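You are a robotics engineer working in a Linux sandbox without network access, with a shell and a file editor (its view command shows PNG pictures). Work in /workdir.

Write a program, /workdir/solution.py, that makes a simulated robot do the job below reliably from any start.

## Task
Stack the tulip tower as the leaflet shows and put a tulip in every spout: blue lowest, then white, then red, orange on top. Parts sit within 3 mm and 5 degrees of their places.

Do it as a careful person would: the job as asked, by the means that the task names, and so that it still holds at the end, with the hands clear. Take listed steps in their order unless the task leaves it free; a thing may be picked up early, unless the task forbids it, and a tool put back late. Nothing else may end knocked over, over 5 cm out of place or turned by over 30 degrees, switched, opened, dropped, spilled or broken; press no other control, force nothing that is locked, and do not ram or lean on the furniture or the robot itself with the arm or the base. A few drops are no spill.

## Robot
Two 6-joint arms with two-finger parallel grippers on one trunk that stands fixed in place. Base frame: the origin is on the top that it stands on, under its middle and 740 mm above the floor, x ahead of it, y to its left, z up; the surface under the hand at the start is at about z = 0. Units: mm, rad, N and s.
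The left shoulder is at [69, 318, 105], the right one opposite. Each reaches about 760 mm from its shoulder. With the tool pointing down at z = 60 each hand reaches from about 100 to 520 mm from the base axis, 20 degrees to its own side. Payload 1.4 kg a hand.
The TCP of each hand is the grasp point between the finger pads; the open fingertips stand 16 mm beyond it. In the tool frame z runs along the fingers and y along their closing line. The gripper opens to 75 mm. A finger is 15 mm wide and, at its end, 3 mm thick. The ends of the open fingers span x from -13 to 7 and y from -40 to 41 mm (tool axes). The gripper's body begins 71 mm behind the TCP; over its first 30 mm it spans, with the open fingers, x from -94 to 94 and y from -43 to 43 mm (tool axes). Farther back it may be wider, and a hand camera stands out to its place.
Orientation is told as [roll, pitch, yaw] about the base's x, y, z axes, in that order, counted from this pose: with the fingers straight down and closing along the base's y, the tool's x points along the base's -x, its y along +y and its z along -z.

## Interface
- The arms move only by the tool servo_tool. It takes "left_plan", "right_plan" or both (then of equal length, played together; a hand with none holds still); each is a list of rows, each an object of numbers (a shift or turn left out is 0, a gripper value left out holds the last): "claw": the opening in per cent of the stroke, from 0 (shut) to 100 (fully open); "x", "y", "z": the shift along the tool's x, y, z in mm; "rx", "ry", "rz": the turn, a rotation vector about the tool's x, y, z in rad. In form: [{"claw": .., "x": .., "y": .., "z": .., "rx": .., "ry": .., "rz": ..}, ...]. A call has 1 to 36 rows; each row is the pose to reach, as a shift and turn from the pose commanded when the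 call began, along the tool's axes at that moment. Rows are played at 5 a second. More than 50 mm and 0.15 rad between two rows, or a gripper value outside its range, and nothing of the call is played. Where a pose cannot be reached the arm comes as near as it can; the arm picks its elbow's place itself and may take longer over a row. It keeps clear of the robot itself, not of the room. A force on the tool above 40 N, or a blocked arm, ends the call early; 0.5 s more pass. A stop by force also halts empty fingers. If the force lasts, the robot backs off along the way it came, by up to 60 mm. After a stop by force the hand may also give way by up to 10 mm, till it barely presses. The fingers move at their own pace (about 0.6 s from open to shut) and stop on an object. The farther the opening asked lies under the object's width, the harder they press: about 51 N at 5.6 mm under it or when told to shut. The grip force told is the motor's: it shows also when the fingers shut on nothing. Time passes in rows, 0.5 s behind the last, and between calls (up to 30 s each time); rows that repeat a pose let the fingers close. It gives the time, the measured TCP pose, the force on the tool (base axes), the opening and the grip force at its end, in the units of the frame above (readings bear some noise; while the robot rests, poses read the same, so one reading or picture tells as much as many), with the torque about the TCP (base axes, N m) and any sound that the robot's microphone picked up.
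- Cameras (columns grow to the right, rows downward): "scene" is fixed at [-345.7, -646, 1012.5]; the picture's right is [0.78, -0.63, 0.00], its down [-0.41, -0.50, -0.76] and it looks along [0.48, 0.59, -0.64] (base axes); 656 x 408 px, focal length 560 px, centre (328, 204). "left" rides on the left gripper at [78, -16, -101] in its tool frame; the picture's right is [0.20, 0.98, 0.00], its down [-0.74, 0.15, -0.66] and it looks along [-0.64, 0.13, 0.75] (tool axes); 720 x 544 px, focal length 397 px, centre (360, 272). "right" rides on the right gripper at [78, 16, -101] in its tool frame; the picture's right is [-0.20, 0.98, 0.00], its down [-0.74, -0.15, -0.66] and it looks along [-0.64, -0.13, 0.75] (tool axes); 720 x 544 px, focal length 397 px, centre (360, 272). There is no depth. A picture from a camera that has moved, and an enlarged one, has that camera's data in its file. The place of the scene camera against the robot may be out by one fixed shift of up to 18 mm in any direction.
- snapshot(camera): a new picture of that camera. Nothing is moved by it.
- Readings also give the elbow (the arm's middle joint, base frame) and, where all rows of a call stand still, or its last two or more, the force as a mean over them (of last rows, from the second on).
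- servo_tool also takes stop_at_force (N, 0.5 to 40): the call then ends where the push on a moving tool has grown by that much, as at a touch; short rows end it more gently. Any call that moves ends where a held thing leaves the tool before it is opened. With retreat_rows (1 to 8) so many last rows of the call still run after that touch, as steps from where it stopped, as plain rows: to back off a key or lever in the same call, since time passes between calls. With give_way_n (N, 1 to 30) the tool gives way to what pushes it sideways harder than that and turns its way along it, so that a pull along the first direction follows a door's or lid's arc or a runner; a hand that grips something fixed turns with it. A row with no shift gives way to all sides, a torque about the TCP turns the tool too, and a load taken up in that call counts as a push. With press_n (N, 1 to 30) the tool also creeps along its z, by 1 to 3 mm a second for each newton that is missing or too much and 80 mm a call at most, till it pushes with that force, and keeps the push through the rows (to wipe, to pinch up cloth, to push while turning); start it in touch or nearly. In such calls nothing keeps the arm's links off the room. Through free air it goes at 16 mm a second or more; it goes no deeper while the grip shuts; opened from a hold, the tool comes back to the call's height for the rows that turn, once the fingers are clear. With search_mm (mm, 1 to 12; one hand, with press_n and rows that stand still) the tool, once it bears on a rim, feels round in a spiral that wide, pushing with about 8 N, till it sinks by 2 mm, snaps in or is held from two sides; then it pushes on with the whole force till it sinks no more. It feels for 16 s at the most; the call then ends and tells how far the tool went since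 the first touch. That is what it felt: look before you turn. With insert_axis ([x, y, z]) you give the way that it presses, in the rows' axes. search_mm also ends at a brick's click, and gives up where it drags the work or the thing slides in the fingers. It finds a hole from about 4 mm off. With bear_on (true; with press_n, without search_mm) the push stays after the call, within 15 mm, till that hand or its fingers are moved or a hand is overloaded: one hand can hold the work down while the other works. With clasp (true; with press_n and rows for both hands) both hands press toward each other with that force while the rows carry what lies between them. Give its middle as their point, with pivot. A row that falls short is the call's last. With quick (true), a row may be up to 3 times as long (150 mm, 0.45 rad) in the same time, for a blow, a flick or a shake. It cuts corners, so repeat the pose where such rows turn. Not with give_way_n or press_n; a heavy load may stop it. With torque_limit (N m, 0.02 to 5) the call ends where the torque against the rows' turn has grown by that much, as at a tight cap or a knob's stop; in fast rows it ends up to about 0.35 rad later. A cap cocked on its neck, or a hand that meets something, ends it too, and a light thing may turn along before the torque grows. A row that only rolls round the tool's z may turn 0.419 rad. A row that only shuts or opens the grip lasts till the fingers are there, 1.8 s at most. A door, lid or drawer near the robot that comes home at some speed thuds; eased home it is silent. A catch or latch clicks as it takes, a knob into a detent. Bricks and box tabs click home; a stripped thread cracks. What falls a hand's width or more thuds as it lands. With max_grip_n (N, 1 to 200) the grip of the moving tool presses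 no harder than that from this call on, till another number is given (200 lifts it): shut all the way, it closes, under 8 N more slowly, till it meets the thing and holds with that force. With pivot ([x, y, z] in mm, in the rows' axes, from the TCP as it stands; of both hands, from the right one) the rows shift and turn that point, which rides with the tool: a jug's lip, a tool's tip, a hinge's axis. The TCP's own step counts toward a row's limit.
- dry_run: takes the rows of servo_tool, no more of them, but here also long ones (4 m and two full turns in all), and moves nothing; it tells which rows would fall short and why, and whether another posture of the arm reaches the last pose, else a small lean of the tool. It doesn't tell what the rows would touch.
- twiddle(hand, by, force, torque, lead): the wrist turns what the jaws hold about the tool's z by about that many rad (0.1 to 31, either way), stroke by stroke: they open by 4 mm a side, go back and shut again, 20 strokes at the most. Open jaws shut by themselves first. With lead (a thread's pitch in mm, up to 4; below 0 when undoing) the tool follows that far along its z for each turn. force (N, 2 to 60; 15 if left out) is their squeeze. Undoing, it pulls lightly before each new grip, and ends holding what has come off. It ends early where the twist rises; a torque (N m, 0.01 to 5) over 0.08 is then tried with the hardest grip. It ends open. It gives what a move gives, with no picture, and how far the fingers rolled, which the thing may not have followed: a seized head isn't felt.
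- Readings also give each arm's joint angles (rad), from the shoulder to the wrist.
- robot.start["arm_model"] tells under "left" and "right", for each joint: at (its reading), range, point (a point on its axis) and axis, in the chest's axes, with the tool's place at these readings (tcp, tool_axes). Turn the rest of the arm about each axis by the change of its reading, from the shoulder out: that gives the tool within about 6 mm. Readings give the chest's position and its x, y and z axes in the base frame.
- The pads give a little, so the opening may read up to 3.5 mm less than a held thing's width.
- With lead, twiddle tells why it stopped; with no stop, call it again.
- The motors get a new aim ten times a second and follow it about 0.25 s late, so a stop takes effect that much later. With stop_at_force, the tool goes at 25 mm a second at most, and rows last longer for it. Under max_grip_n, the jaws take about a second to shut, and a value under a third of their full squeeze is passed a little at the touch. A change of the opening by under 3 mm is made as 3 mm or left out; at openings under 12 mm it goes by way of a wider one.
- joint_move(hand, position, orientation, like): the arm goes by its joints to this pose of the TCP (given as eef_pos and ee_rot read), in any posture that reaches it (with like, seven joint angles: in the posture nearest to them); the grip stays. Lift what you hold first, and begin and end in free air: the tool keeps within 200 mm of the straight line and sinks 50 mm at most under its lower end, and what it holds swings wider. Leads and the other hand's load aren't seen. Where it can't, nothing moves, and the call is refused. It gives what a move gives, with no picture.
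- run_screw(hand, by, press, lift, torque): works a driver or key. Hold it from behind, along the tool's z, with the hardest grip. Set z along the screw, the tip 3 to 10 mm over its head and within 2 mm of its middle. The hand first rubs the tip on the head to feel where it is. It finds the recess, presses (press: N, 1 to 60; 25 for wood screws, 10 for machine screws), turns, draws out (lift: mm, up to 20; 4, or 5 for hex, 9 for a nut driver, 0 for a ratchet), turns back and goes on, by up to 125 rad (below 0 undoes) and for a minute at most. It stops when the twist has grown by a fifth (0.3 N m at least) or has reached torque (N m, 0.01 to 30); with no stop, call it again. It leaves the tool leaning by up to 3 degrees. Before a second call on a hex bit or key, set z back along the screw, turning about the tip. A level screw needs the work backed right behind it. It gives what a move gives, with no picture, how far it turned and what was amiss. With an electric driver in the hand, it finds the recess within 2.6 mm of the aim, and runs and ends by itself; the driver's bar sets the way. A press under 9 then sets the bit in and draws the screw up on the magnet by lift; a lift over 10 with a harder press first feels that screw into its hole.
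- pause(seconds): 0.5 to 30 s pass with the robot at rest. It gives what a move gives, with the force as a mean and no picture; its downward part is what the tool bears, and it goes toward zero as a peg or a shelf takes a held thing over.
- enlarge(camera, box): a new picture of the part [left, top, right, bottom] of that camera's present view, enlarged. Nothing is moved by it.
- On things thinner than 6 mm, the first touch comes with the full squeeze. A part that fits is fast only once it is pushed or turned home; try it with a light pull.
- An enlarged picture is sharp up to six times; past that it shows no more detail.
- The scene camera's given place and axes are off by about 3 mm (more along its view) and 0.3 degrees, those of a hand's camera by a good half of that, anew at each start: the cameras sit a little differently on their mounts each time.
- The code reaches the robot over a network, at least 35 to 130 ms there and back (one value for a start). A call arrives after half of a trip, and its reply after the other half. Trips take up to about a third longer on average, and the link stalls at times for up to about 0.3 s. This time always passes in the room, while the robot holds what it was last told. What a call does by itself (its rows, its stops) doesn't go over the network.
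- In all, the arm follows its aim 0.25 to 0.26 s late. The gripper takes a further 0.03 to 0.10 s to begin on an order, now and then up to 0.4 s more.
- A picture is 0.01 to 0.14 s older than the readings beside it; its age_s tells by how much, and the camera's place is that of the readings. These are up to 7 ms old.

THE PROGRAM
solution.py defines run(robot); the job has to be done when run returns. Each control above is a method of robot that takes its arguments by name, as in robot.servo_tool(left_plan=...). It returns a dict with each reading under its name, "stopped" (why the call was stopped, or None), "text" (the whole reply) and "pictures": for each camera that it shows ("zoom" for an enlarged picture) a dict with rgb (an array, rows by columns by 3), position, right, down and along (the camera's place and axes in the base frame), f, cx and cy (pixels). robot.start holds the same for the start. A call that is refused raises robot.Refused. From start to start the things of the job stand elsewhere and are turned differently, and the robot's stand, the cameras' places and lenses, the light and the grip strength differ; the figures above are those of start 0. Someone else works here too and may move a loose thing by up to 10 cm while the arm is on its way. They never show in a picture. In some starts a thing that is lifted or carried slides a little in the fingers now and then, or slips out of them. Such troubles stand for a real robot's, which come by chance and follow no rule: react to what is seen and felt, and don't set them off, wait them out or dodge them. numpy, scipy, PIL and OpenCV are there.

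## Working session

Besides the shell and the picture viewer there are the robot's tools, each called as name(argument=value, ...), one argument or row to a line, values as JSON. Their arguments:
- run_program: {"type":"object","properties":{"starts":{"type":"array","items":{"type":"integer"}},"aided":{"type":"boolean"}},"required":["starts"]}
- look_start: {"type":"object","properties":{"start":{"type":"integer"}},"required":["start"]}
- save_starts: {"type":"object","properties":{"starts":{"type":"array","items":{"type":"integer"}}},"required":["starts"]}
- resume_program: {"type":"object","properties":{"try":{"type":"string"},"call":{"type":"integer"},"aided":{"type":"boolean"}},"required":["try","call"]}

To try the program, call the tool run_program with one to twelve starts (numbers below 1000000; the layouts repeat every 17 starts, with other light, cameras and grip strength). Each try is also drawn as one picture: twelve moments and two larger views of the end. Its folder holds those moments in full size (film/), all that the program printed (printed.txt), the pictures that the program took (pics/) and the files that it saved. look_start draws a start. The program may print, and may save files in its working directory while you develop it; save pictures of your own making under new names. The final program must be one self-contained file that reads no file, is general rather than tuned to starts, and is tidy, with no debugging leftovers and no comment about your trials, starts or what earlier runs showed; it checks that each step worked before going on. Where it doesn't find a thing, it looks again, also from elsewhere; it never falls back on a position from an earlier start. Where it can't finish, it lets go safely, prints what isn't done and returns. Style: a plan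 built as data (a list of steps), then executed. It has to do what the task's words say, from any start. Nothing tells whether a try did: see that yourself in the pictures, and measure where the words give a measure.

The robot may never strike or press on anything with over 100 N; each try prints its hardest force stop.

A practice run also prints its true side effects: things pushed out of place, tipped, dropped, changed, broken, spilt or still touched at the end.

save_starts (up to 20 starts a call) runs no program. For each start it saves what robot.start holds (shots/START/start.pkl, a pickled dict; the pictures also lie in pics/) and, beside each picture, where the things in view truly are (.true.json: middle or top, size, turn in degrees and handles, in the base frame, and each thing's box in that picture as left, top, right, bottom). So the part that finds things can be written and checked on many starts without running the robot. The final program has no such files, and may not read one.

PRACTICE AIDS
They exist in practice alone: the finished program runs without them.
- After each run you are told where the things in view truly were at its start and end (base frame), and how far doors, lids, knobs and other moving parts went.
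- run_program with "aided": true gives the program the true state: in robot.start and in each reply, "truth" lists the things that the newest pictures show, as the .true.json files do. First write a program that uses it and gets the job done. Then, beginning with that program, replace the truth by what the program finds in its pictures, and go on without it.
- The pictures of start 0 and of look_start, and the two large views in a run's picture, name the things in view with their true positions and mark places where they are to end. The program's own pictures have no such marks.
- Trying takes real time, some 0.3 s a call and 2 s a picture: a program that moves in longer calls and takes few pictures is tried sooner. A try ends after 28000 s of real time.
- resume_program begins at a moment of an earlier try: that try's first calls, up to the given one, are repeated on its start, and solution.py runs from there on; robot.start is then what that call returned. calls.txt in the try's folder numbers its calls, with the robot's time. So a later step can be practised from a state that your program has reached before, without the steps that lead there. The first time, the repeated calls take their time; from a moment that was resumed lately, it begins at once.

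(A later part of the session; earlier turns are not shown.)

run_program(
  starts=[14,15,102,103,104,105,106,107,108,109],
)

```text
start 14: the program crashed; ended at 1 s after 1 calls; force stops 0; side effects: none; picture: runs/024_start14/film.png
truly, at the start (base frame, mm): large tower tier middle [167.0, -151.0, 29.0], turned 108.0 degrees; medium tower tier middle [445.0, -324.0, 29.0], turned 20.0 degrees; small tower tier middle [213.0, 192.0, 29.0], turned -63.0 degrees; tower spire middle [434.0, 17.0, 35.0], turned -91.0 degrees; blue wooden tulip middle [326.0, 163.0, 66.0], turned -79.0 degrees; blue wooden tulip middle [397.0, -446.0, 66.0], turned -103.0 degrees; blue wooden tulip middle [425.0, 136.0, 66.0], turned -79.0 degrees; blue wooden tulip middle [342.0, -480.0, 66.0], turned -103.0 degrees; white wooden tulip middle [380.0, 127.0, 66.0], turned -79.0 degrees; white wooden tulip middle [307.0, -425.0, 66.0], turned -103.0 degrees; white wooden tulip middle [461.0, 190.0, 66.0], turned -79.0 degrees; white wooden tulip middle [431.0, -501.0, 66.0], turned -103.0 degrees; red wooden tulip middle [416.0, 181.0, 66.0], turned -79.0 degrees; red wooden tulip middle [292.0, -469.0, 66.0], turned -103.0 degrees; red wooden tulip middle [470.0, 145.0, 66.0], turned -79.0 degrees; red wooden tulip middle [352.0, -436.0, 66.0], turned -103.0 degrees
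truly, at the end (base frame, mm): large tower tier middle [167.0, -151.0, 29.0], turned 108.0 degrees; medium tower tier middle [445.0, -324.0, 29.0], turned 20.0 degrees; small tower tier middle [213.0, 192.0, 29.0], turned -63.0 degrees; tower spire middle [434.0, 17.0, 35.0], turned -91.0 degrees; blue wooden tulip middle [326.0, 163.0, 66.0], turned -79.0 degrees; blue wooden tulip middle [397.0, -446.0, 66.0], turned -103.0 degrees; blue wooden tulip middle [425.0, 136.0, 66.0], turned -79.0 degrees; blue wooden tulip middle [342.0, -480.0, 66.0], turned -103.0 degrees; white wooden tulip middle [380.0, 127.0, 66.0], turned -79.0 degrees; white wooden tulip middle [307.0, -425.0, 66.0], turned -103.0 degrees; white wooden tulip middle [461.0, 190.0, 66.0], turned -79.0 degrees; white wooden tulip middle [431.0, -501.0, 66.0], turned -103.0 degrees; red wooden tulip middle [416.0, 181.0, 66.0], turned -79.0 degrees; red wooden tulip middle [292.0, -469.0, 66.0], turned -103.0 degrees; red wooden tulip middle [470.0, 145.0, 66.0], turned -79.0 degrees; red wooden tulip middle [352.0, -436.0, 66.0], turned -103.0 degrees
Traceback (most recent call last):
  File "solution.py", line 2316, in run
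    try: _run(Recorder(robot))
         ~~~~^^^^^^^^^^^^^^^^^
  File "solution.py", line 2217, in run
    if job.survey():
       ~~~~~~~~~~^^
  File "solution.py", line 2180, in survey
    return self.persist(self.bench.survey, lambda: self.bench.surveyed)
           ~~~~~~~~~~~~^^^^^^^^^^^^^^^^^^^^^^^^^^^^^^^^^^^^^^^^^^^^^^^^
  File "solution.py", line 2173, in persist
    action()
    ~~~~~~^^
  File "solution.py", line 2312, in _dev_survey
    try: _survey(self)
         ~~~~~~~^^^^^^
  File "solution.py", line 1670, in survey
    found = self.scan(self.scene, self.picture(self.scene), SPOTS, False)
  File "solution.py", line 1589, in scan
    share, kind, pose, view = self.identify(lens, wide, kinds, spots, fallen, barren)
                              ~~~~~~~~~~~~~^^^^^^^^^^^^^^^^^^^^^^^^^^^^^^^^^^^^^^^^^^
  File "solution.py", line 1574, in identify
    share, kind, pose = recognise(view, kinds, spot, self.bodies(), fallen)
                        ~~~~~~~~~^^^^^^^^^^^^^^^^^^^^^^^^^^^^^^^^^^^^^^^^^^
  File "solution.py", line 2299, in recognise
    LOG('  recognise', view.name, spot[:2], '%.2f' % s, k and (k.name, p[:3, 3], round(np.degrees(np.arccos(min(1, p[2, 2]))))), '%.1fs' % (time.process_time() - t))
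    ~~~^^^^^^^^^^^^^^^^^^^^^^^^^^^^^^^^^^^^^^^^^^^^^^^^^^^^^^^^^^^^^^^^^^^^^^^^^^^^^^^^^^^^^^^^^^^^^^^^^^^^^^^^^^^^^^^^^^^^^^^^^^^^^^^^^^^^^^^^^^^^^^^^^^^^^^^^^^^^^^
  File "solution.py", line 2235, in LOG
    with open('dev.log', 'a') as f: print(*a, file=f)
                                    ~~~~~^^^^^^^^^^^^
TypeError: print() got an unexpected keyword argument 'file'

During handling of the above exception, another exception occurred:

Traceback (most recent call last):
  File "solution.py", line 2319, in run
    LOG('END cpu %.0f real %.0f' % (time.process_time(), time.time() - T0))
    ~~~^^^^^^^^^^^^^^^^^^^^^^^^^^^^^^^^^^^^^^^^^^^^^^^^^^^^^^^^^^^^^^^^^^^^
  File "solution.py", line 2235, in LOG
    with open('dev.log', 'a') as f: print(*a, file=f)
                                    ~~~~~^^^^^^^^^^^^
TypeError: print() got an unexpected keyword argument 'file'

start 15: the program crashed; ended at 1 s after 1 calls; force stops 0; side effects: none; picture: runs/024_start15/film.png
truly, at the start (base frame, mm): large tower tier middle [224.0, -104.0, 29.0], turned -26.0 degrees; medium tower tier middle [441.0, 396.0, 29.0], turned -141.0 degrees; small tower tier middle [203.0, 270.0, 29.0], turned 44.0 degrees; tower spire middle [219.0, 70.0, 35.0], turned 165.0 degrees; blue wooden tulip middle [171.0, 538.0, 66.0], turned -127.0 degrees; blue wooden tulip middle [423.0, 78.0, 66.0], turned -58.0 degrees; blue wooden tulip middle [217.0, 446.0, 66.0], turned -127.0 degrees; blue wooden tulip middle [409.0, 15.0, 66.0], turned -58.0 degrees; white wooden tulip middle [180.0, 474.0, 66.0], turned -127.0 degrees; white wooden tulip middle [345.0, 29.0, 66.0], turned -58.0 degrees; white wooden tulip middle [281.0, 455.0, 66.0], turned -127.0 degrees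; white wooden tulip middle [486.0, 64.0, 66.0], turned -58.0 degrees; red wooden tulip middle [245.0, 483.0, 66.0], turned -127.0 degrees; red wooden tulip middle [366.0, -13.0, 66.0], turned -58.0 degrees; red wooden tulip middle [254.0, 418.0, 66.0], turned -127.0 degrees; red wooden tulip middle [384.0, 53.0, 66.0], turned -58.0 degrees
truly, at the end (base frame, mm): large tower tier middle [224.0, -104.0, 29.0], turned -26.0 degrees; medium tower tier middle [441.0, 396.0, 29.0], turned -141.0 degrees; small tower tier middle [203.0, 270.0, 29.0], turned 44.0 degrees; tower spire middle [219.0, 70.0, 35.0], turned 165.0 degrees; blue wooden tulip middle [171.0, 538.0, 66.0], turned -127.0 degrees; blue wooden tulip middle [423.0, 78.0, 66.0], turned -58.0 degrees; blue wooden tulip middle [217.0, 446.0, 66.0], turned -127.0 degrees; blue wooden tulip middle [409.0, 15.0, 66.0], turned -58.0 degrees; white wooden tulip middle [180.0, 474.0, 66.0], turned -127.0 degrees; white wooden tulip middle [345.0, 29.0, 66.0], turned -58.0 degrees; white wooden tulip middle [281.0, 455.0, 66.0], turned -127.0 degrees; white wooden tulip middle [486.0, 64.0, 66.0], turned -58.0 degrees; red wooden tulip middle [245.0, 483.0, 66.0], turned -127.0 degrees; red wooden tulip middle [366.0, -13.0, 66.0], turned -58.0 degrees; red wooden tulip middle [254.0, 418.0, 66.0], turned -127.0 degrees; red wooden tulip middle [384.0, 53.0, 66.0], turned -58.0 degrees
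Traceback (most recent call last):
  File "solution.py", line 2316, in run
    try: _run(Recorder(robot))
         ~~~~^^^^^^^^^^^^^^^^^
  File "solution.py", line 2217, in run
    if job.survey():
       ~~~~~~~~~~^^
  File "solution.py", line 2180, in survey
    return self.persist(self.bench.survey, lambda: self.bench.surveyed)
           ~~~~~~~~~~~~^^^^^^^^^^^^^^^^^^^^^^^^^^^^^^^^^^^^^^^^^^^^^^^^
  File "solution.py", line 2173, in persist
    action()
    ~~~~~~^^
  File "solution.py", line 2312, in _dev_survey
    try: _survey(self)
         ~~~~~~~^^^^^^
  File "solution.py", line 1670, in survey
    found = self.scan(self.scene, self.picture(self.scene), SPOTS, False)
  File "solution.py", line 1589, in scan
    share, kind, pose, view = self.identify(lens, wide, kinds, spots, fallen, barren)
                              ~~~~~~~~~~~~~^^^^^^^^^^^^^^^^^^^^^^^^^^^^^^^^^^^^^^^^^^
  File "solution.py", line 1574, in identify
    share, kind, pose = recognise(view, kinds, spot, self.bodies(), fallen)
                        ~~~~~~~~~^^^^^^^^^^^^^^^^^^^^^^^^^^^^^^^^^^^^^^^^^^
  File "solution.py", line 2299, in recognise
    LOG('  recognise', view.name, spot[:2], '%.2f' % s, k and (k.name, p[:3, 3], round(np.degrees(np.arccos(min(1, p[2, 2]))))), '%.1fs' % (time.process_time() - t))
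    ~~~^^^^^^^^^^^^^^^^^^^^^^^^^^^^^^^^^^^^^^^^^^^^^^^^^^^^^^^^^^^^^^^^^^^^^^^^^^^^^^^^^^^^^^^^^^^^^^^^^^^^^^^^^^^^^^^^^^^^^^^^^^^^^^^^^^^^^^^^^^^^^^^^^^^^^^^^^^^^^^
  File "solution.py", line 2235, in LOG
    with open('dev.log', 'a') as f: print(*a, file=f)
                                    ~~~~~^^^^^^^^^^^^
TypeError: print() got an unexpected keyword argument 'file'

During handling of the above exception, another exception occurred:

Traceback (most recent call last):
  File "solution.py", line 2319, in run
    LOG('END cpu %.0f real %.0f' % (time.process_time(), time.time() - T0))
    ~~~^^^^^^^^^^^^^^^^^^^^^^^^^^^^^^^^^^^^^^^^^^^^^^^^^^^^^^^^^^^^^^^^^^^^
  File "solution.py", line 2235, in LOG
    with open('dev.log', 'a') as f: print(*a, file=f)
                                    ~~~~~^^^^^^^^^^^^
TypeError: print() got an unexpected keyword argument 'file'

start 102: the program crashed; ended at 1 s after 1 calls; force stops 0; side effects: none; picture: runs/024_start102/film.png
truly, at the start (base frame, mm): large tower tier middle [140.0, 34.0, 29.0], turned -172.0 degrees; medium tower tier middle [432.0, 218.0, 29.0], turned -9.0 degrees; small tower tier middle [513.0, 347.0, 29.0], turned -11.0 degrees; tower spire middle [331.0, 260.0, 35.0], turned 34.0 degrees; blue wooden tulip middle [198.0, 406.0, 66.0], turned -60.0 degrees; blue wooden tulip middle [273.0, -85.0, 66.0], turned -77.0 degrees; blue wooden tulip middle [301.0, 412.0, 66.0], turned -60.0 degrees; blue wooden tulip middle [238.0, -140.0, 66.0], turned -77.0 degrees; white wooden tulip middle [261.0, 389.0, 66.0], turned -60.0 degrees; white wooden tulip middle [183.0, -105.0, 66.0], turned -77.0 degrees; white wooden tulip middle [318.0, 475.0, 66.0], turned -60.0 degrees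; white wooden tulip middle [328.0, -119.0, 66.0], turned -77.0 degrees; red wooden tulip middle [278.0, 452.0, 66.0], turned -60.0 degrees; red wooden tulip middle [189.0, -151.0, 66.0], turned -77.0 degrees; red wooden tulip middle [341.0, 435.0, 66.0], turned -60.0 degrees; red wooden tulip middle [228.0, -95.0, 66.0], turned -77.0 degrees
truly, at the end (base frame, mm): large tower tier middle [140.0, 34.0, 29.0], turned -172.0 degrees; medium tower tier middle [432.0, 218.0, 29.0], turned -9.0 degrees; small tower tier middle [513.0, 347.0, 29.0], turned -11.0 degrees; tower spire middle [331.0, 260.0, 35.0], turned 34.0 degrees; blue wooden tulip middle [198.0, 406.0, 66.0], turned -60.0 degrees; blue wooden tulip middle [273.0, -85.0, 66.0], turned -77.0 degrees; blue wooden tulip middle [301.0, 412.0, 66.0], turned -60.0 degrees; blue wooden tulip middle [238.0, -140.0, 66.0], turned -77.0 degrees; white wooden tulip middle [261.0, 389.0, 66.0], turned -60.0 degrees; white wooden tulip middle [183.0, -105.0, 66.0], turned -77.0 degrees; white wooden tulip middle [318.0, 475.0, 66.0], turned -60.0 degrees; white wooden tulip middle [328.0, -119.0, 66.0], turned -77.0 degrees; red wooden tulip middle [278.0, 452.0, 66.0], turned -60.0 degrees; red wooden tulip middle [189.0, -151.0, 66.0], turned -77.0 degrees; red wooden tulip middle [341.0, 435.0, 66.0], turned -60.0 degrees; red wooden tulip middle [228.0, -95.0, 66.0], turned -77.0 degrees
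Traceback (most recent call last):
  File "solution.py", line 2316, in run
    try: _run(Recorder(robot))
         ~~~~^^^^^^^^^^^^^^^^^
  File "solution.py", line 2217, in run
    if job.survey():
       ~~~~~~~~~~^^
  File "solution.py", line 2180, in survey
    return self.persist(self.bench.survey, lambda: self.bench.surveyed)
           ~~~~~~~~~~~~^^^^^^^^^^^^^^^^^^^^^^^^^^^^^^^^^^^^^^^^^^^^^^^^
  File "solution.py", line 2173, in persist
    action()
    ~~~~~~^^
  File "solution.py", line 2312, in _dev_survey
    try: _survey(self)
         ~~~~~~~^^^^^^
  File "solution.py", line 1670, in survey
    found = self.scan(self.scene, self.picture(self.scene), SPOTS, False)
  File "solution.py", line 1589, in scan
    share, kind, pose, view = self.identify(lens, wide, kinds, spots, fallen, barren)
                              ~~~~~~~~~~~~~^^^^^^^^^^^^^^^^^^^^^^^^^^^^^^^^^^^^^^^^^^
  File "solution.py", line 1574, in identify
    share, kind, pose = recognise(view, kinds, spot, self.bodies(), fallen)
                        ~~~~~~~~~^^^^^^^^^^^^^^^^^^^^^^^^^^^^^^^^^^^^^^^^^^
  File "solution.py", line 2299, in recognise
    LOG('  recognise', view.name, spot[:2], '%.2f' % s, k and (k.name, p[:3, 3], round(np.degrees(np.arccos(min(1, p[2, 2]))))), '%.1fs' % (time.process_time() - t))
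    ~~~^^^^^^^^^^^^^^^^^^^^^^^^^^^^^^^^^^^^^^^^^^^^^^^^^^^^^^^^^^^^^^^^^^^^^^^^^^^^^^^^^^^^^^^^^^^^^^^^^^^^^^^^^^^^^^^^^^^^^^^^^^^^^^^^^^^^^^^^^^^^^^^^^^^^^^^^^^^^^^
  File "solution.py", line 2235, in LOG
    with open('dev.log', 'a') as f: print(*a, file=f)
                                    ~~~~~^^^^^^^^^^^^
TypeError: print() got an unexpected keyword argument 'file'

During handling of the above exception, another exception occurred:

Traceback (most recent call last):
  File "solution.py", line 2319, in run
    LOG('END cpu %.0f real %.0f' % (time.process_time(), time.time() - T0))
    ~~~^^^^^^^^^^^^^^^^^^^^^^^^^^^^^^^^^^^^^^^^^^^^^^^^^^^^^^^^^^^^^^^^^^^^
  File "solution.py", line 2235, in LOG
    with open('dev.log', 'a') as f: print(*a, file=f)
                                    ~~~~~^^^^^^^^^^^^
TypeError: print() got an unexpected keyword argument 'file'

start 103: the program crashed; ended at 1 s after 1 calls; force stops 0; side effects: none; picture: runs/024_start103/film.png
truly, at the start (base frame, mm): large tower tier middle [121.0, -124.0, 29.0], turned -125.0 degrees; medium tower tier middle [445.0, 128.0, 29.0], turned -6.0 degrees; small tower tier middle [199.0, 64.0, 29.0], turned -160.0 degrees; tower spire middle [474.0, -99.0, 35.0], turned 150.0 degrees; blue wooden tulip middle [325.0, 295.0, 66.0], turned -61.0 degrees; blue wooden tulip middle [264.0, -393.0, 66.0], turned -118.0 degrees; blue wooden tulip middle [428.0, 300.0, 66.0], turned -61.0 degrees; blue wooden tulip middle [202.0, -413.0, 66.0], turned -118.0 degrees; white wooden tulip middle [387.0, 278.0, 66.0], turned -61.0 degrees; white wooden tulip middle [182.0, -351.0, 66.0], turned -118.0 degrees; white wooden tulip middle [445.0, 363.0, 66.0], turned -61.0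 degrees; white wooden tulip middle [283.0, -455.0, 66.0], turned -118.0 degrees; red wooden tulip middle [405.0, 340.0, 66.0], turned -61.0 degrees; red wooden tulip middle [157.0, -389.0, 66.0], turned -118.0 degrees; red wooden tulip middle [468.0, 323.0, 66.0], turned -61.0 degrees; red wooden tulip middle [223.0, -372.0, 66.0], turned -118.0 degrees
truly, at the end (base frame, mm): large tower tier middle [121.0, -124.0, 29.0], turned -125.0 degrees; medium tower tier middle [445.0, 128.0, 29.0], turned -6.0 degrees; small tower tier middle [199.0, 64.0, 29.0], turned -160.0 degrees; tower spire middle [474.0, -99.0, 35.0], turned 150.0 degrees; blue wooden tulip middle [325.0, 295.0, 66.0], turned -61.0 degrees; blue wooden tulip middle [264.0, -393.0, 66.0], turned -118.0 degrees; blue wooden tulip middle [428.0, 300.0, 66.0], turned -61.0 degrees; blue wooden tulip middle [202.0, -413.0, 66.0], turned -118.0 degrees; white wooden tulip middle [387.0, 278.0, 66.0], turned -61.0 degrees; white wooden tulip middle [182.0, -351.0, 66.0], turned -118.0 degrees; white wooden tulip middle [445.0, 363.0, 66.0], turned -61.0 degrees; white wooden tulip middle [283.0, -455.0, 66.0], turned -118.0 degrees; red wooden tulip middle [405.0, 340.0, 66.0], turned -61.0 degrees; red wooden tulip middle [157.0, -389.0, 66.0], turned -118.0 degrees; red wooden tulip middle [468.0, 323.0, 66.0], turned -61.0 degrees; red wooden tulip middle [223.0, -372.0, 66.0], turned -118.0 degrees
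Traceback (most recent call last):
  File "solution.py", line 2316, in run
    try: _run(Recorder(robot))
         ~~~~^^^^^^^^^^^^^^^^^
  File "solution.py", line 2217, in run
    if job.survey():
       ~~~~~~~~~~^^
  File "solution.py", line 2180, in survey
    return self.persist(self.bench.survey, lambda: self.bench.surveyed)
           ~~~~~~~~~~~~^^^^^^^^^^^^^^^^^^^^^^^^^^^^^^^^^^^^^^^^^^^^^^^^
  File "solution.py", line 2173, in persist
    action()
    ~~~~~~^^
  File "solution.py", line 2312, in _dev_survey
    try: _survey(self)
         ~~~~~~~^^^^^^
  File "solution.py", line 1670, in survey
    found = self.scan(self.scene, self.picture(self.scene), SPOTS, False)
  File "solution.py", line 1589, in scan
    share, kind, pose, view = self.identify(lens, wide, kinds, spots, fallen, barren)
                              ~~~~~~~~~~~~~^^^^^^^^^^^^^^^^^^^^^^^^^^^^^^^^^^^^^^^^^^
  File "solution.py", line 1574, in identify
    share, kind, pose = recognise(view, kinds, spot, self.bodies(), fallen)
                        ~~~~~~~~~^^^^^^^^^^^^^^^^^^^^^^^^^^^^^^^^^^^^^^^^^^
  File "solution.py", line 2299, in recognise
    LOG('  recognise', view.name, spot[:2], '%.2f' % s, k and (k.name, p[:3, 3], round(np.degrees(np.arccos(min(1, p[2, 2]))))), '%.1fs' % (time.process_time() - t))
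    ~~~^^^^^^^^^^^^^^^^^^^^^^^^^^^^^^^^^^^^^^^^^^^^^^^^^^^^^^^^^^^^^^^^^^^^^^^^^^^^^^^^^^^^^^^^^^^^^^^^^^^^^^^^^^^^^^^^^^^^^^^^^^^^^^^^^^^^^^^^^^^^^^^^^^^^^^^^^^^^^^
  File "solution.py", line 2235, in LOG
    with open('dev.log', 'a') as f: print(*a, file=f)
                                    ~~~~~^^^^^^^^^^^^
TypeError: print() got an unexpected keyword argument 'file'

During handling of the above exception, another exception occurred:

Traceback (most recent call last):
  File "solution.py", line 2319, in run
    LOG('END cpu %.0f real %.0f' % (time.process_time(), time.time() - T0))
    ~~~^^^^^^^^^^^^^^^^^^^^^^^^^^^^^^^^^^^^^^^^^^^^^^^^^^^^^^^^^^^^^^^^^^^^
  File "solution.py", line 2235, in LOG
    with open('dev.log', 'a') as f: print(*a, file=f)
                                    ~~~~~^^^^^^^^^^^^
TypeError: print() got an unexpected keyword argument 'file'

start 104: the program crashed; ended at 1 s after 1 calls; force stops 0; side effects: none; picture: runs/024_start104/film.png
truly, at the start (base frame, mm): large tower tier middle [151.0, 444.0, 29.0], turned -150.0 degrees; medium tower tier middle [435.0, 570.0, 29.0], turned 47.0 degrees; small tower tier middle [438.0, 201.0, 29.0], turned -93.0 degrees; blue wooden tulip middle [183.0, 621.0, 66.0], turned -93.0 degrees; blue wooden tulip middle [263.0, 13.0, 66.0], turned -84.0 degrees; blue wooden tulip middle [273.0, 571.0, 66.0], turned -93.0 degrees; blue wooden tulip middle [222.0, -37.0, 66.0], turned -84.0 degrees; white wooden tulip middle [227.0, 573.0, 66.0], turned -93.0 degrees; white wooden tulip middle [171.0, 3.0, 66.0], turned -84.0 degrees; white wooden tulip middle [321.0, 615.0, 66.0], turned -93.0 degrees; red wooden tulip middle [275.0, 617.0, 66.0], turned -93.0 degrees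; red wooden tulip middle [171.0, -43.0, 66.0], turned -84.0 degrees; red wooden tulip middle [319.0, 569.0, 66.0], turned -93.0 degrees; red wooden tulip middle [217.0, 8.0, 66.0], turned -84.0 degrees; tulip tower plinth middle [290.0, 300.0, 30.0], turned -90.0 degrees; tulip tower leaflet middle [639.0, 319.0, 133.0], turned -91.0 degrees
truly, at the end (base frame, mm): large tower tier middle [151.0, 444.0, 29.0], turned -150.0 degrees; medium tower tier middle [435.0, 570.0, 29.0], turned 47.0 degrees; small tower tier middle [438.0, 201.0, 29.0], turned -93.0 degrees; blue wooden tulip middle [183.0, 621.0, 66.0], turned -93.0 degrees; blue wooden tulip middle [263.0, 13.0, 66.0], turned -84.0 degrees; blue wooden tulip middle [273.0, 571.0, 66.0], turned -93.0 degrees; blue wooden tulip middle [222.0, -37.0, 66.0], turned -84.0 degrees; white wooden tulip middle [227.0, 573.0, 66.0], turned -93.0 degrees; white wooden tulip middle [171.0, 3.0, 66.0], turned -84.0 degrees; white wooden tulip middle [321.0, 615.0, 66.0], turned -93.0 degrees; red wooden tulip middle [275.0, 617.0, 66.0], turned -93.0 degrees; red wooden tulip middle [171.0, -43.0, 66.0], turned -84.0 degrees; red wooden tulip middle [319.0, 569.0, 66.0], turned -93.0 degrees; red wooden tulip middle [217.0, 8.0, 66.0], turned -84.0 degrees; tulip tower plinth middle [290.0, 300.0, 30.0], turned -90.0 degrees; tulip tower leaflet middle [639.0, 319.0, 133.0], turned -91.0 degrees
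Traceback (most recent call last):
  File "solution.py", line 2316, in run
    try: _run(Recorder(robot))
         ~~~~^^^^^^^^^^^^^^^^^
  File "solution.py", line 2217, in run
    if job.survey():
       ~~~~~~~~~~^^
  File "solution.py", line 2180, in survey
    return self.persist(self.bench.survey, lambda: self.bench.surveyed)
           ~~~~~~~~~~~~^^^^^^^^^^^^^^^^^^^^^^^^^^^^^^^^^^^^^^^^^^^^^^^^
  File "solution.py", line 2173, in persist
    action()
    ~~~~~~^^
  File "solution.py", line 2312, in _dev_survey
    try: _survey(self)
         ~~~~~~~^^^^^^
  File "solution.py", line 1670, in survey
    found = self.scan(self.scene, self.picture(self.scene), SPOTS, False)
  File "solution.py", line 1589, in scan
    share, kind, pose, view = self.identify(lens, wide, kinds, spots, fallen, barren)
                              ~~~~~~~~~~~~~^^^^^^^^^^^^^^^^^^^^^^^^^^^^^^^^^^^^^^^^^^
  File "solution.py", line 1574, in identify
    share, kind, pose = recognise(view, kinds, spot, self.bodies(), fallen)
                        ~~~~~~~~~^^^^^^^^^^^^^^^^^^^^^^^^^^^^^^^^^^^^^^^^^^
  File "solution.py", line 2299, in recognise
    LOG('  recognise', view.name, spot[:2], '%.2f' % s, k and (k.name, p[:3, 3], round(np.degrees(np.arccos(min(1, p[2, 2]))))), '%.1fs' % (time.process_time() - t))
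    ~~~^^^^^^^^^^^^^^^^^^^^^^^^^^^^^^^^^^^^^^^^^^^^^^^^^^^^^^^^^^^^^^^^^^^^^^^^^^^^^^^^^^^^^^^^^^^^^^^^^^^^^^^^^^^^^^^^^^^^^^^^^^^^^^^^^^^^^^^^^^^^^^^^^^^^^^^^^^^^^^
  File "solution.py", line 2235, in LOG
    with open('dev.log', 'a') as f: print(*a, file=f)
                                    ~~~~~^^^^^^^^^^^^
TypeError: print() got an unexpected keyword argument 'file'

During handling of the above exception, another exception occurred:

Traceback (most recent call last):
  File "solution.py", line 2319, in run
    LOG('END cpu %.0f real %.0f' % (time.process_time(), time.time() - T0))
    ~~~^^^^^^^^^^^^^^^^^^^^^^^^^^^^^^^^^^^^^^^^^^^^^^^^^^^^^^^^^^^^^^^^^^^^
  File "solution.py", line 2235, in LOG
    with open('dev.log', 'a') as f: print(*a, file=f)
                                    ~~~~~^^^^^^^^^^^^
TypeError: print() got an unexpected keyword argument 'file'

start 105: the program crashed; ended at 1 s after 1 calls; force stops 0; side effects: none; picture: runs/024_start105/film.png
truly, at the start (base frame, mm): large tower tier middle [140.0, -95.0, 29.0], turned -122.0 degrees; medium tower tier middle [328.0, 232.0, 29.0], turned 179.0 degrees; small tower tier middle [136.0, 143.0, 29.0], turned 65.0 degrees; tower spire middle [502.0, 113.0, 35.0], turned -123.0 degrees; blue wooden tulip middle [280.0, 400.0, 66.0], turned -78.0 degrees; blue wooden tulip middle [368.0, -307.0, 66.0], turned -119.0 degrees; blue wooden tulip middle [379.0, 374.0, 66.0], turned -78.0 degrees; blue wooden tulip middle [305.0, -325.0, 66.0], turned -119.0 degrees; white wooden tulip middle [334.0, 365.0, 66.0], turned -78.0 degrees; white wooden tulip middle [287.0, -263.0, 66.0], turned -119.0 degrees; white wooden tulip middle [415.0, 429.0, 66.0], turned -78.0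 degrees; white wooden tulip middle [386.0, -370.0, 66.0], turned -119.0 degrees; red wooden tulip middle [370.0, 420.0, 66.0], turned -78.0 degrees; red wooden tulip middle [261.0, -300.0, 66.0], turned -119.0 degrees; red wooden tulip middle [424.0, 384.0, 66.0], turned -78.0 degrees; red wooden tulip middle [328.0, -285.0, 66.0], turned -119.0 degrees
truly, at the end (base frame, mm): large tower tier middle [140.0, -95.0, 29.0], turned -122.0 degrees; medium tower tier middle [328.0, 232.0, 29.0], turned 179.0 degrees; small tower tier middle [136.0, 143.0, 29.0], turned 65.0 degrees; tower spire middle [502.0, 113.0, 35.0], turned -123.0 degrees; blue wooden tulip middle [280.0, 400.0, 66.0], turned -78.0 degrees; blue wooden tulip middle [368.0, -307.0, 66.0], turned -119.0 degrees; blue wooden tulip middle [379.0, 374.0, 66.0], turned -78.0 degrees; blue wooden tulip middle [305.0, -325.0, 66.0], turned -119.0 degrees; white wooden tulip middle [334.0, 365.0, 66.0], turned -78.0 degrees; white wooden tulip middle [287.0, -263.0, 66.0], turned -119.0 degrees; white wooden tulip middle [415.0, 429.0, 66.0], turned -78.0 degrees; white wooden tulip middle [386.0, -370.0, 66.0], turned -119.0 degrees; red wooden tulip middle [370.0, 420.0, 66.0], turned -78.0 degrees; red wooden tulip middle [261.0, -300.0, 66.0], turned -119.0 degrees; red wooden tulip middle [424.0, 384.0, 66.0], turned -78.0 degrees; red wooden tulip middle [328.0, -285.0, 66.0], turned -119.0 degrees
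Traceback (most recent call last):
  File "solution.py", line 2316, in run
    try: _run(Recorder(robot))
         ~~~~^^^^^^^^^^^^^^^^^
  File "solution.py", line 2217, in run
    if job.survey():
       ~~~~~~~~~~^^
  File "solution.py", line 2180, in survey
    return self.persist(self.bench.survey, lambda: self.bench.surveyed)
           ~~~~~~~~~~~~^^^^^^^^^^^^^^^^^^^^^^^^^^^^^^^^^^^^^^^^^^^^^^^^
  File "solution.py", line 2173, in persist
    action()
    ~~~~~~^^
  File "solution.py", line 2312, in _dev_survey
    try: _survey(self)
         ~~~~~~~^^^^^^
  File "solution.py", line 1670, in survey
    found = self.scan(self.scene, self.picture(self.scene), SPOTS, False)
  File "solution.py", line 1589, in scan
    share, kind, pose, view = self.identify(lens, wide, kinds, spots, fallen, barren)
                              ~~~~~~~~~~~~~^^^^^^^^^^^^^^^^^^^^^^^^^^^^^^^^^^^^^^^^^^
  File "solution.py", line 1574, in identify
    share, kind, pose = recognise(view, kinds, spot, self.bodies(), fallen)
                        ~~~~~~~~~^^^^^^^^^^^^^^^^^^^^^^^^^^^^^^^^^^^^^^^^^^
  File "solution.py", line 2299, in recognise
    LOG('  recognise', view.name, spot[:2], '%.2f' % s, k and (k.name, p[:3, 3], round(np.degrees(np.arccos(min(1, p[2, 2]))))), '%.1fs' % (time.process_time() - t))
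    ~~~^^^^^^^^^^^^^^^^^^^^^^^^^^^^^^^^^^^^^^^^^^^^^^^^^^^^^^^^^^^^^^^^^^^^^^^^^^^^^^^^^^^^^^^^^^^^^^^^^^^^^^^^^^^^^^^^^^^^^^^^^^^^^^^^^^^^^^^^^^^^^^^^^^^^^^^^^^^^^^
  File "solution.py", line 2235, in LOG
    with open('dev.log', 'a') as f: print(*a, file=f)
                                    ~~~~~^^^^^^^^^^^^
TypeError: print() got an unexpected keyword argument 'file'

During handling of the above exception, another exception occurred:

Traceback (most recent call last):
  File "solution.py", line 2319, in run
    LOG('END cpu %.0f real %.0f' % (time.process_time(), time.time() - T0))
    ~~~^^^^^^^^^^^^^^^^^^^^^^^^^^^^^^^^^^^^^^^^^^^^^^^^^^^^^^^^^^^^^^^^^^^^
  File "solution.py", line 2235, in LOG
    with open('dev.log', 'a') as f: print(*a, file=f)
                                    ~~~~~^^^^^^^^^^^^
TypeError: print() got an unexpected keyword argument 'file'

start 106: the simulator could not run this start; take another

start 107: the program crashed; ended at 1 s after 1 calls; force stops 0; side effects: none; picture: runs/024_start107/film.png
truly, at the start (base frame, mm): large tower tier middle [315.0, -26.0, 29.0], turned -138.0 degrees; medium tower tier middle [476.0, 486.0, 29.0], turned -156.0 degrees; small tower tier middle [464.0, 295.0, 29.0], turned -167.0 degrees; tower spire middle [219.0, 138.0, 35.0], turned 41.0 degrees; blue wooden tulip middle [176.0, 444.0, 66.0], turned -75.0 degrees; blue wooden tulip middle [414.0, -163.0, 66.0], turned -80.0 degrees; blue wooden tulip middle [277.0, 424.0, 66.0], turned -75.0 degrees; blue wooden tulip middle [377.0, -216.0, 66.0], turned -80.0 degrees; white wooden tulip middle [232.0, 412.0, 66.0], turned -75.0 degrees; white wooden tulip middle [323.0, -179.0, 66.0], turned -80.0 degrees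; white wooden tulip middle [309.0, 480.0, 66.0], turned -75.0 degrees; white wooden tulip middle [467.0, -200.0, 66.0], turned -80.0 degrees; red wooden tulip middle [265.0, 468.0, 66.0], turned -75.0 degrees; red wooden tulip middle [327.0, -225.0, 66.0], turned -80.0 degrees; red wooden tulip middle [321.0, 436.0, 66.0], turned -75.0 degrees; red wooden tulip middle [369.0, -171.0, 66.0], turned -80.0 degrees
truly, at the end (base frame, mm): large tower tier middle [315.0, -26.0, 29.0], turned -138.0 degrees; medium tower tier middle [476.0, 486.0, 29.0], turned -156.0 degrees; small tower tier middle [464.0, 295.0, 29.0], turned -167.0 degrees; tower spire middle [219.0, 138.0, 35.0], turned 41.0 degrees; blue wooden tulip middle [176.0, 444.0, 66.0], turned -75.0 degrees; blue wooden tulip middle [414.0, -163.0, 66.0], turned -80.0 degrees; blue wooden tulip middle [277.0, 424.0, 66.0], turned -75.0 degrees; blue wooden tulip middle [377.0, -216.0, 66.0], turned -80.0 degrees; white wooden tulip middle [232.0, 412.0, 66.0], turned -75.0 degrees; white wooden tulip middle [323.0, -179.0, 66.0], turned -80.0 degrees; white wooden tulip middle [309.0, 480.0, 66.0], turned -75.0 degrees; white wooden tulip middle [467.0, -200.0, 66.0], turned -80.0 degrees; red wooden tulip middle [265.0, 468.0, 66.0], turned -75.0 degrees; red wooden tulip middle [327.0, -225.0, 66.0], turned -80.0 degrees; red wooden tulip middle [321.0, 436.0, 66.0], turned -75.0 degrees; red wooden tulip middle [369.0, -171.0, 66.0], turned -80.0 degrees
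Traceback (most recent call last):
  File "solution.py", line 2316, in run
    try: _run(Recorder(robot))
         ~~~~^^^^^^^^^^^^^^^^^
  File "solution.py", line 2217, in run
    if job.survey():
       ~~~~~~~~~~^^
  File "solution.py", line 2180, in survey
    return self.persist(self.bench.survey, lambda: self.bench.surveyed)
           ~~~~~~~~~~~~^^^^^^^^^^^^^^^^^^^^^^^^^^^^^^^^^^^^^^^^^^^^^^^^
  File "solution.py", line 2173, in persist
    action()
    ~~~~~~^^
  File "solution.py", line 2312, in _dev_survey
    try: _survey(self)
         ~~~~~~~^^^^^^
  File "solution.py", line 1670, in survey
    found = self.scan(self.scene, self.picture(self.scene), SPOTS, False)
  File "solution.py", line 1589, in scan
    share, kind, pose, view = self.identify(lens, wide, kinds, spots, fallen, barren)
                              ~~~~~~~~~~~~~^^^^^^^^^^^^^^^^^^^^^^^^^^^^^^^^^^^^^^^^^^
  File "solution.py", line 1574, in identify
    share, kind, pose = recognise(view, kinds, spot, self.bodies(), fallen)
                        ~~~~~~~~~^^^^^^^^^^^^^^^^^^^^^^^^^^^^^^^^^^^^^^^^^^
  File "solution.py", line 2299, in recognise
    LOG('  recognise', view.name, spot[:2], '%.2f' % s, k and (k.name, p[:3, 3], round(np.degrees(np.arccos(min(1, p[2, 2]))))), '%.1fs' % (time.process_time() - t))
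    ~~~^^^^^^^^^^^^^^^^^^^^^^^^^^^^^^^^^^^^^^^^^^^^^^^^^^^^^^^^^^^^^^^^^^^^^^^^^^^^^^^^^^^^^^^^^^^^^^^^^^^^^^^^^^^^^^^^^^^^^^^^^^^^^^^^^^^^^^^^^^^^^^^^^^^^^^^^^^^^^^
  File "solution.py", line 2235, in LOG
    with open('dev.log', 'a') as f: print(*a, file=f)
                                    ~~~~~^^^^^^^^^^^^
TypeError: print() got an unexpected keyword argument 'file'

During handling of the above exception, another exception occurred:

Traceback (most recent call last):
  File "solution.py", line 2319, in run
    LOG('END cpu %.0f real %.0f' % (time.process_time(), time.time() - T0))
    ~~~^^^^^^^^^^^^^^^^^^^^^^^^^^^^^^^^^^^^^^^^^^^^^^^^^^^^^^^^^^^^^^^^^^^^
  File "solution.py", line 2235, in LOG
    with open('dev.log', 'a') as f: print(*a, file=f)
                                    ~~~~~^^^^^^^^^^^^
TypeError: print() got an unexpected keyword argument 'file'

start 108: the program crashed; ended at 1 s after 1 calls; force stops 0; side effects: none; picture: runs/024_start108/film.png
truly, at the start (base frame, mm): large tower tier middle [172.0, 170.0, 29.0], turned -77.0 degrees; medium tower tier middle [445.0, 408.0, 29.0], turned -77.0 degrees; small tower tier middle [386.0, 622.0, 29.0], turned -52.0 degrees; tower spire middle [219.0, 18.0, 35.0], turned -69.0 degrees; blue wooden tulip middle [161.0, 449.0, 66.0], turned -76.0 degrees; blue wooden tulip middle [426.0, -148.0, 66.0], turned -88.0 degrees; blue wooden tulip middle [262.0, 426.0, 66.0], turned -76.0 degrees; blue wooden tulip middle [382.0, -196.0, 66.0], turned -88.0 degrees; white wooden tulip middle [217.0, 415.0, 66.0], turned -76.0 degrees; white wooden tulip middle [334.0, -152.0, 66.0], turned -88.0 degrees; white wooden tulip middle [295.0, 482.0, 66.0], turned -76.0 degrees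; white wooden tulip middle [474.0, -192.0, 66.0], turned -88.0 degrees; red wooden tulip middle [251.0, 471.0, 66.0], turned -76.0 degrees; red wooden tulip middle [331.0, -198.0, 66.0], turned -88.0 degrees; red wooden tulip middle [306.0, 437.0, 66.0], turned -76.0 degrees; red wooden tulip middle [380.0, -150.0, 66.0], turned -88.0 degrees
truly, at the end (base frame, mm): large tower tier middle [172.0, 170.0, 29.0], turned -77.0 degrees; medium tower tier middle [445.0, 408.0, 29.0], turned -77.0 degrees; small tower tier middle [386.0, 622.0, 29.0], turned -52.0 degrees; tower spire middle [219.0, 18.0, 35.0], turned -69.0 degrees; blue wooden tulip middle [161.0, 449.0, 66.0], turned -76.0 degrees; blue wooden tulip middle [426.0, -148.0, 66.0], turned -88.0 degrees; blue wooden tulip middle [262.0, 426.0, 66.0], turned -76.0 degrees; blue wooden tulip middle [382.0, -196.0, 66.0], turned -88.0 degrees; white wooden tulip middle [217.0, 415.0, 66.0], turned -76.0 degrees; white wooden tulip middle [334.0, -152.0, 66.0], turned -88.0 degrees; white wooden tulip middle [295.0, 482.0, 66.0], turned -76.0 degrees; white wooden tulip middle [474.0, -192.0, 66.0], turned -88.0 degrees; red wooden tulip middle [251.0, 471.0, 66.0], turned -76.0 degrees; red wooden tulip middle [331.0, -198.0, 66.0], turned -88.0 degrees; red wooden tulip middle [306.0, 437.0, 66.0], turned -76.0 degrees; red wooden tulip middle [380.0, -150.0, 66.0], turned -88.0 degrees
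Traceback (most recent call last):
  File "solution.py", line 2316, in run
    try: _run(Recorder(robot))
         ~~~~^^^^^^^^^^^^^^^^^
  File "solution.py", line 2217, in run
    if job.survey():
       ~~~~~~~~~~^^
  File "solution.py", line 2180, in survey
    return self.persist(self.bench.survey, lambda: self.bench.surveyed)
           ~~~~~~~~~~~~^^^^^^^^^^^^^^^^^^^^^^^^^^^^^^^^^^^^^^^^^^^^^^^^
  File "solution.py", line 2173, in persist
    action()
    ~~~~~~^^
  File "solution.py", line 2312, in _dev_survey
    try: _survey(self)
         ~~~~~~~^^^^^^
  File "solution.py", line 1670, in survey
    found = self.scan(self.scene, self.picture(self.scene), SPOTS, False)
  File "solution.py", line 1589, in scan
    share, kind, pose, view = self.identify(lens, wide, kinds, spots, fallen, barren)
                              ~~~~~~~~~~~~~^^^^^^^^^^^^^^^^^^^^^^^^^^^^^^^^^^^^^^^^^^
  File "solution.py", line 1574, in identify
    share, kind, pose = recognise(view, kinds, spot, self.bodies(), fallen)
                        ~~~~~~~~~^^^^^^^^^^^^^^^^^^^^^^^^^^^^^^^^^^^^^^^^^^
  File "solution.py", line 2299, in recognise
    LOG('  recognise', view.name, spot[:2], '%.2f' % s, k and (k.name, p[:3, 3], round(np.degrees(np.arccos(min(1, p[2, 2]))))), '%.1fs' % (time.process_time() - t))
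    ~~~^^^^^^^^^^^^^^^^^^^^^^^^^^^^^^^^^^^^^^^^^^^^^^^^^^^^^^^^^^^^^^^^^^^^^^^^^^^^^^^^^^^^^^^^^^^^^^^^^^^^^^^^^^^^^^^^^^^^^^^^^^^^^^^^^^^^^^^^^^^^^^^^^^^^^^^^^^^^^^
  File "solution.py", line 2235, in LOG
    with open('dev.log', 'a') as f: print(*a, file=f)
                                    ~~~~~^^^^^^^^^^^^
TypeError: print() got an unexpected keyword argument 'file'

During handling of the above exception, another exception occurred:

Traceback (most recent call last):
  File "solution.py", line 2319, in run
    LOG('END cpu %.0f real %.0f' % (time.process_time(), time.time() - T0))
    ~~~^^^^^^^^^^^^^^^^^^^^^^^^^^^^^^^^^^^^^^^^^^^^^^^^^^^^^^^^^^^^^^^^^^^^
  File "solution.py", line 2235, in LOG
    with open('dev.log', 'a') as f: print(*a, file=f)
                                    ~~~~~^^^^^^^^^^^^
TypeError: print() got an unexpected keyword argument 'file'

start 109: the program crashed; ended at 1 s after 1 calls; force stops 0; side effects: none; picture: runs/024_start109/film.png
truly, at the start (base frame, mm): large tower tier middle [193.0, 143.0, 29.0], turned -20.0 degrees; medium tower tier middle [229.0, 457.0, 29.0], turned 39.0 degrees; small tower tier middle [114.0, 457.0, 31.0], turned -137.0 degrees; tower spire middle [122.0, -141.0, 35.0], turned -133.0 degrees; blue wooden tulip middle [129.0, 626.0, 66.0], turned -97.0 degrees; blue wooden tulip middle [306.0, 10.0, 66.0], turned -91.0 degrees; blue wooden tulip middle [214.0, 569.0, 66.0], turned -97.0 degrees; blue wooden tulip middle [259.0, -35.0, 66.0], turned -91.0 degrees; white wooden tulip middle [169.0, 575.0, 66.0], turned -97.0 degrees; white wooden tulip middle [214.0, 12.0, 66.0], turned -91.0 degrees; white wooden tulip middle [266.0, 609.0, 66.0], turned -97.0 degrees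; white wooden tulip middle [351.0, -36.0, 66.0], turned -91.0 degrees; red wooden tulip middle [220.0, 615.0, 66.0], turned -97.0 degrees; red wooden tulip middle [208.0, -34.0, 66.0], turned -91.0 degrees; red wooden tulip middle [260.0, 563.0, 66.0], turned -97.0 degrees; red wooden tulip middle [260.0, 11.0, 66.0], turned -91.0 degrees
truly, at the end (base frame, mm): large tower tier middle [193.0, 143.0, 29.0], turned -20.0 degrees; medium tower tier middle [229.0, 457.0, 29.0], turned 39.0 degrees; small tower tier middle [114.0, 457.0, 31.0], turned -137.0 degrees; tower spire middle [122.0, -141.0, 35.0], turned -133.0 degrees; blue wooden tulip middle [129.0, 626.0, 66.0], turned -97.0 degrees; blue wooden tulip middle [306.0, 10.0, 66.0], turned -91.0 degrees; blue wooden tulip middle [214.0, 569.0, 66.0], turned -97.0 degrees; blue wooden tulip middle [259.0, -35.0, 66.0], turned -91.0 degrees; white wooden tulip middle [169.0, 575.0, 66.0], turned -97.0 degrees; white wooden tulip middle [214.0, 12.0, 66.0], turned -91.0 degrees; white wooden tulip middle [266.0, 609.0, 66.0], turned -97.0 degrees; white wooden tulip middle [351.0, -36.0, 66.0], turned -91.0 degrees; red wooden tulip middle [220.0, 615.0, 66.0], turned -97.0 degrees; red wooden tulip middle [208.0, -34.0, 66.0], turned -91.0 degrees; red wooden tulip middle [260.0, 563.0, 66.0], turned -97.0 degrees; red wooden tulip middle [260.0, 11.0, 66.0], turned -91.0 degrees
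Traceback (most recent call last):
  File "solution.py", line 2316, in run
    try: _run(Recorder(robot))
         ~~~~^^^^^^^^^^^^^^^^^
  File "solution.py", line 2217, in run
    if job.survey():
       ~~~~~~~~~~^^
  File "solution.py", line 2180, in survey
    return self.persist(self.bench.survey, lambda: self.bench.surveyed)
           ~~~~~~~~~~~~^^^^^^^^^^^^^^^^^^^^^^^^^^^^^^^^^^^^^^^^^^^^^^^^
  File "solution.py", line 2173, in persist
    action()
    ~~~~~~^^
  File "solution.py", line 2312, in _dev_survey
    try: _survey(self)
         ~~~~~~~^^^^^^
  File "solution.py", line 1670, in survey
    found = self.scan(self.scene, self.picture(self.scene), SPOTS, False)
  File "solution.py", line 1589, in scan
    share, kind, pose, view = self.identify(lens, wide, kinds, spots, fallen, barren)
                              ~~~~~~~~~~~~~^^^^^^^^^^^^^^^^^^^^^^^^^^^^^^^^^^^^^^^^^^
  File "solution.py", line 1574, in identify
    share, kind, pose = recognise(view, kinds, spot, self.bodies(), fallen)
                        ~~~~~~~~~^^^^^^^^^^^^^^^^^^^^^^^^^^^^^^^^^^^^^^^^^^
  File "solution.py", line 2299, in recognise
    LOG('  recognise', view.name, spot[:2], '%.2f' % s, k and (k.name, p[:3, 3], round(np.degrees(np.arccos(min(1, p[2, 2]))))), '%.1fs' % (time.process_time() - t))
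    ~~~^^^^^^^^^^^^^^^^^^^^^^^^^^^^^^^^^^^^^^^^^^^^^^^^^^^^^^^^^^^^^^^^^^^^^^^^^^^^^^^^^^^^^^^^^^^^^^^^^^^^^^^^^^^^^^^^^^^^^^^^^^^^^^^^^^^^^^^^^^^^^^^^^^^^^^^^^^^^^^
  File "solution.py", line 2235, in LOG
    with open('dev.log', 'a') as f: print(*a, file=f)
                                    ~~~~~^^^^^^^^^^^^
TypeError: print() got an unexpected keyword argument 'file'

During handling of the above exception, another exception occurred:

Traceback (most recent call last):
  File "solution.py", line 2319, in run
    LOG('END cpu %.0f real %.0f' % (time.process_time(), time.time() - T0))
    ~~~^^^^^^^^^^^^^^^^^^^^^^^^^^^^^^^^^^^^^^^^^^^^^^^^^^^^^^^^^^^^^^^^^^^^
  File "solution.py", line 2235, in LOG
    with open('dev.log', 'a') as f: print(*a, file=f)
                                    ~~~~~^^^^^^^^^^^^
TypeError: print() got an unexpected keyword argument 'file'
```

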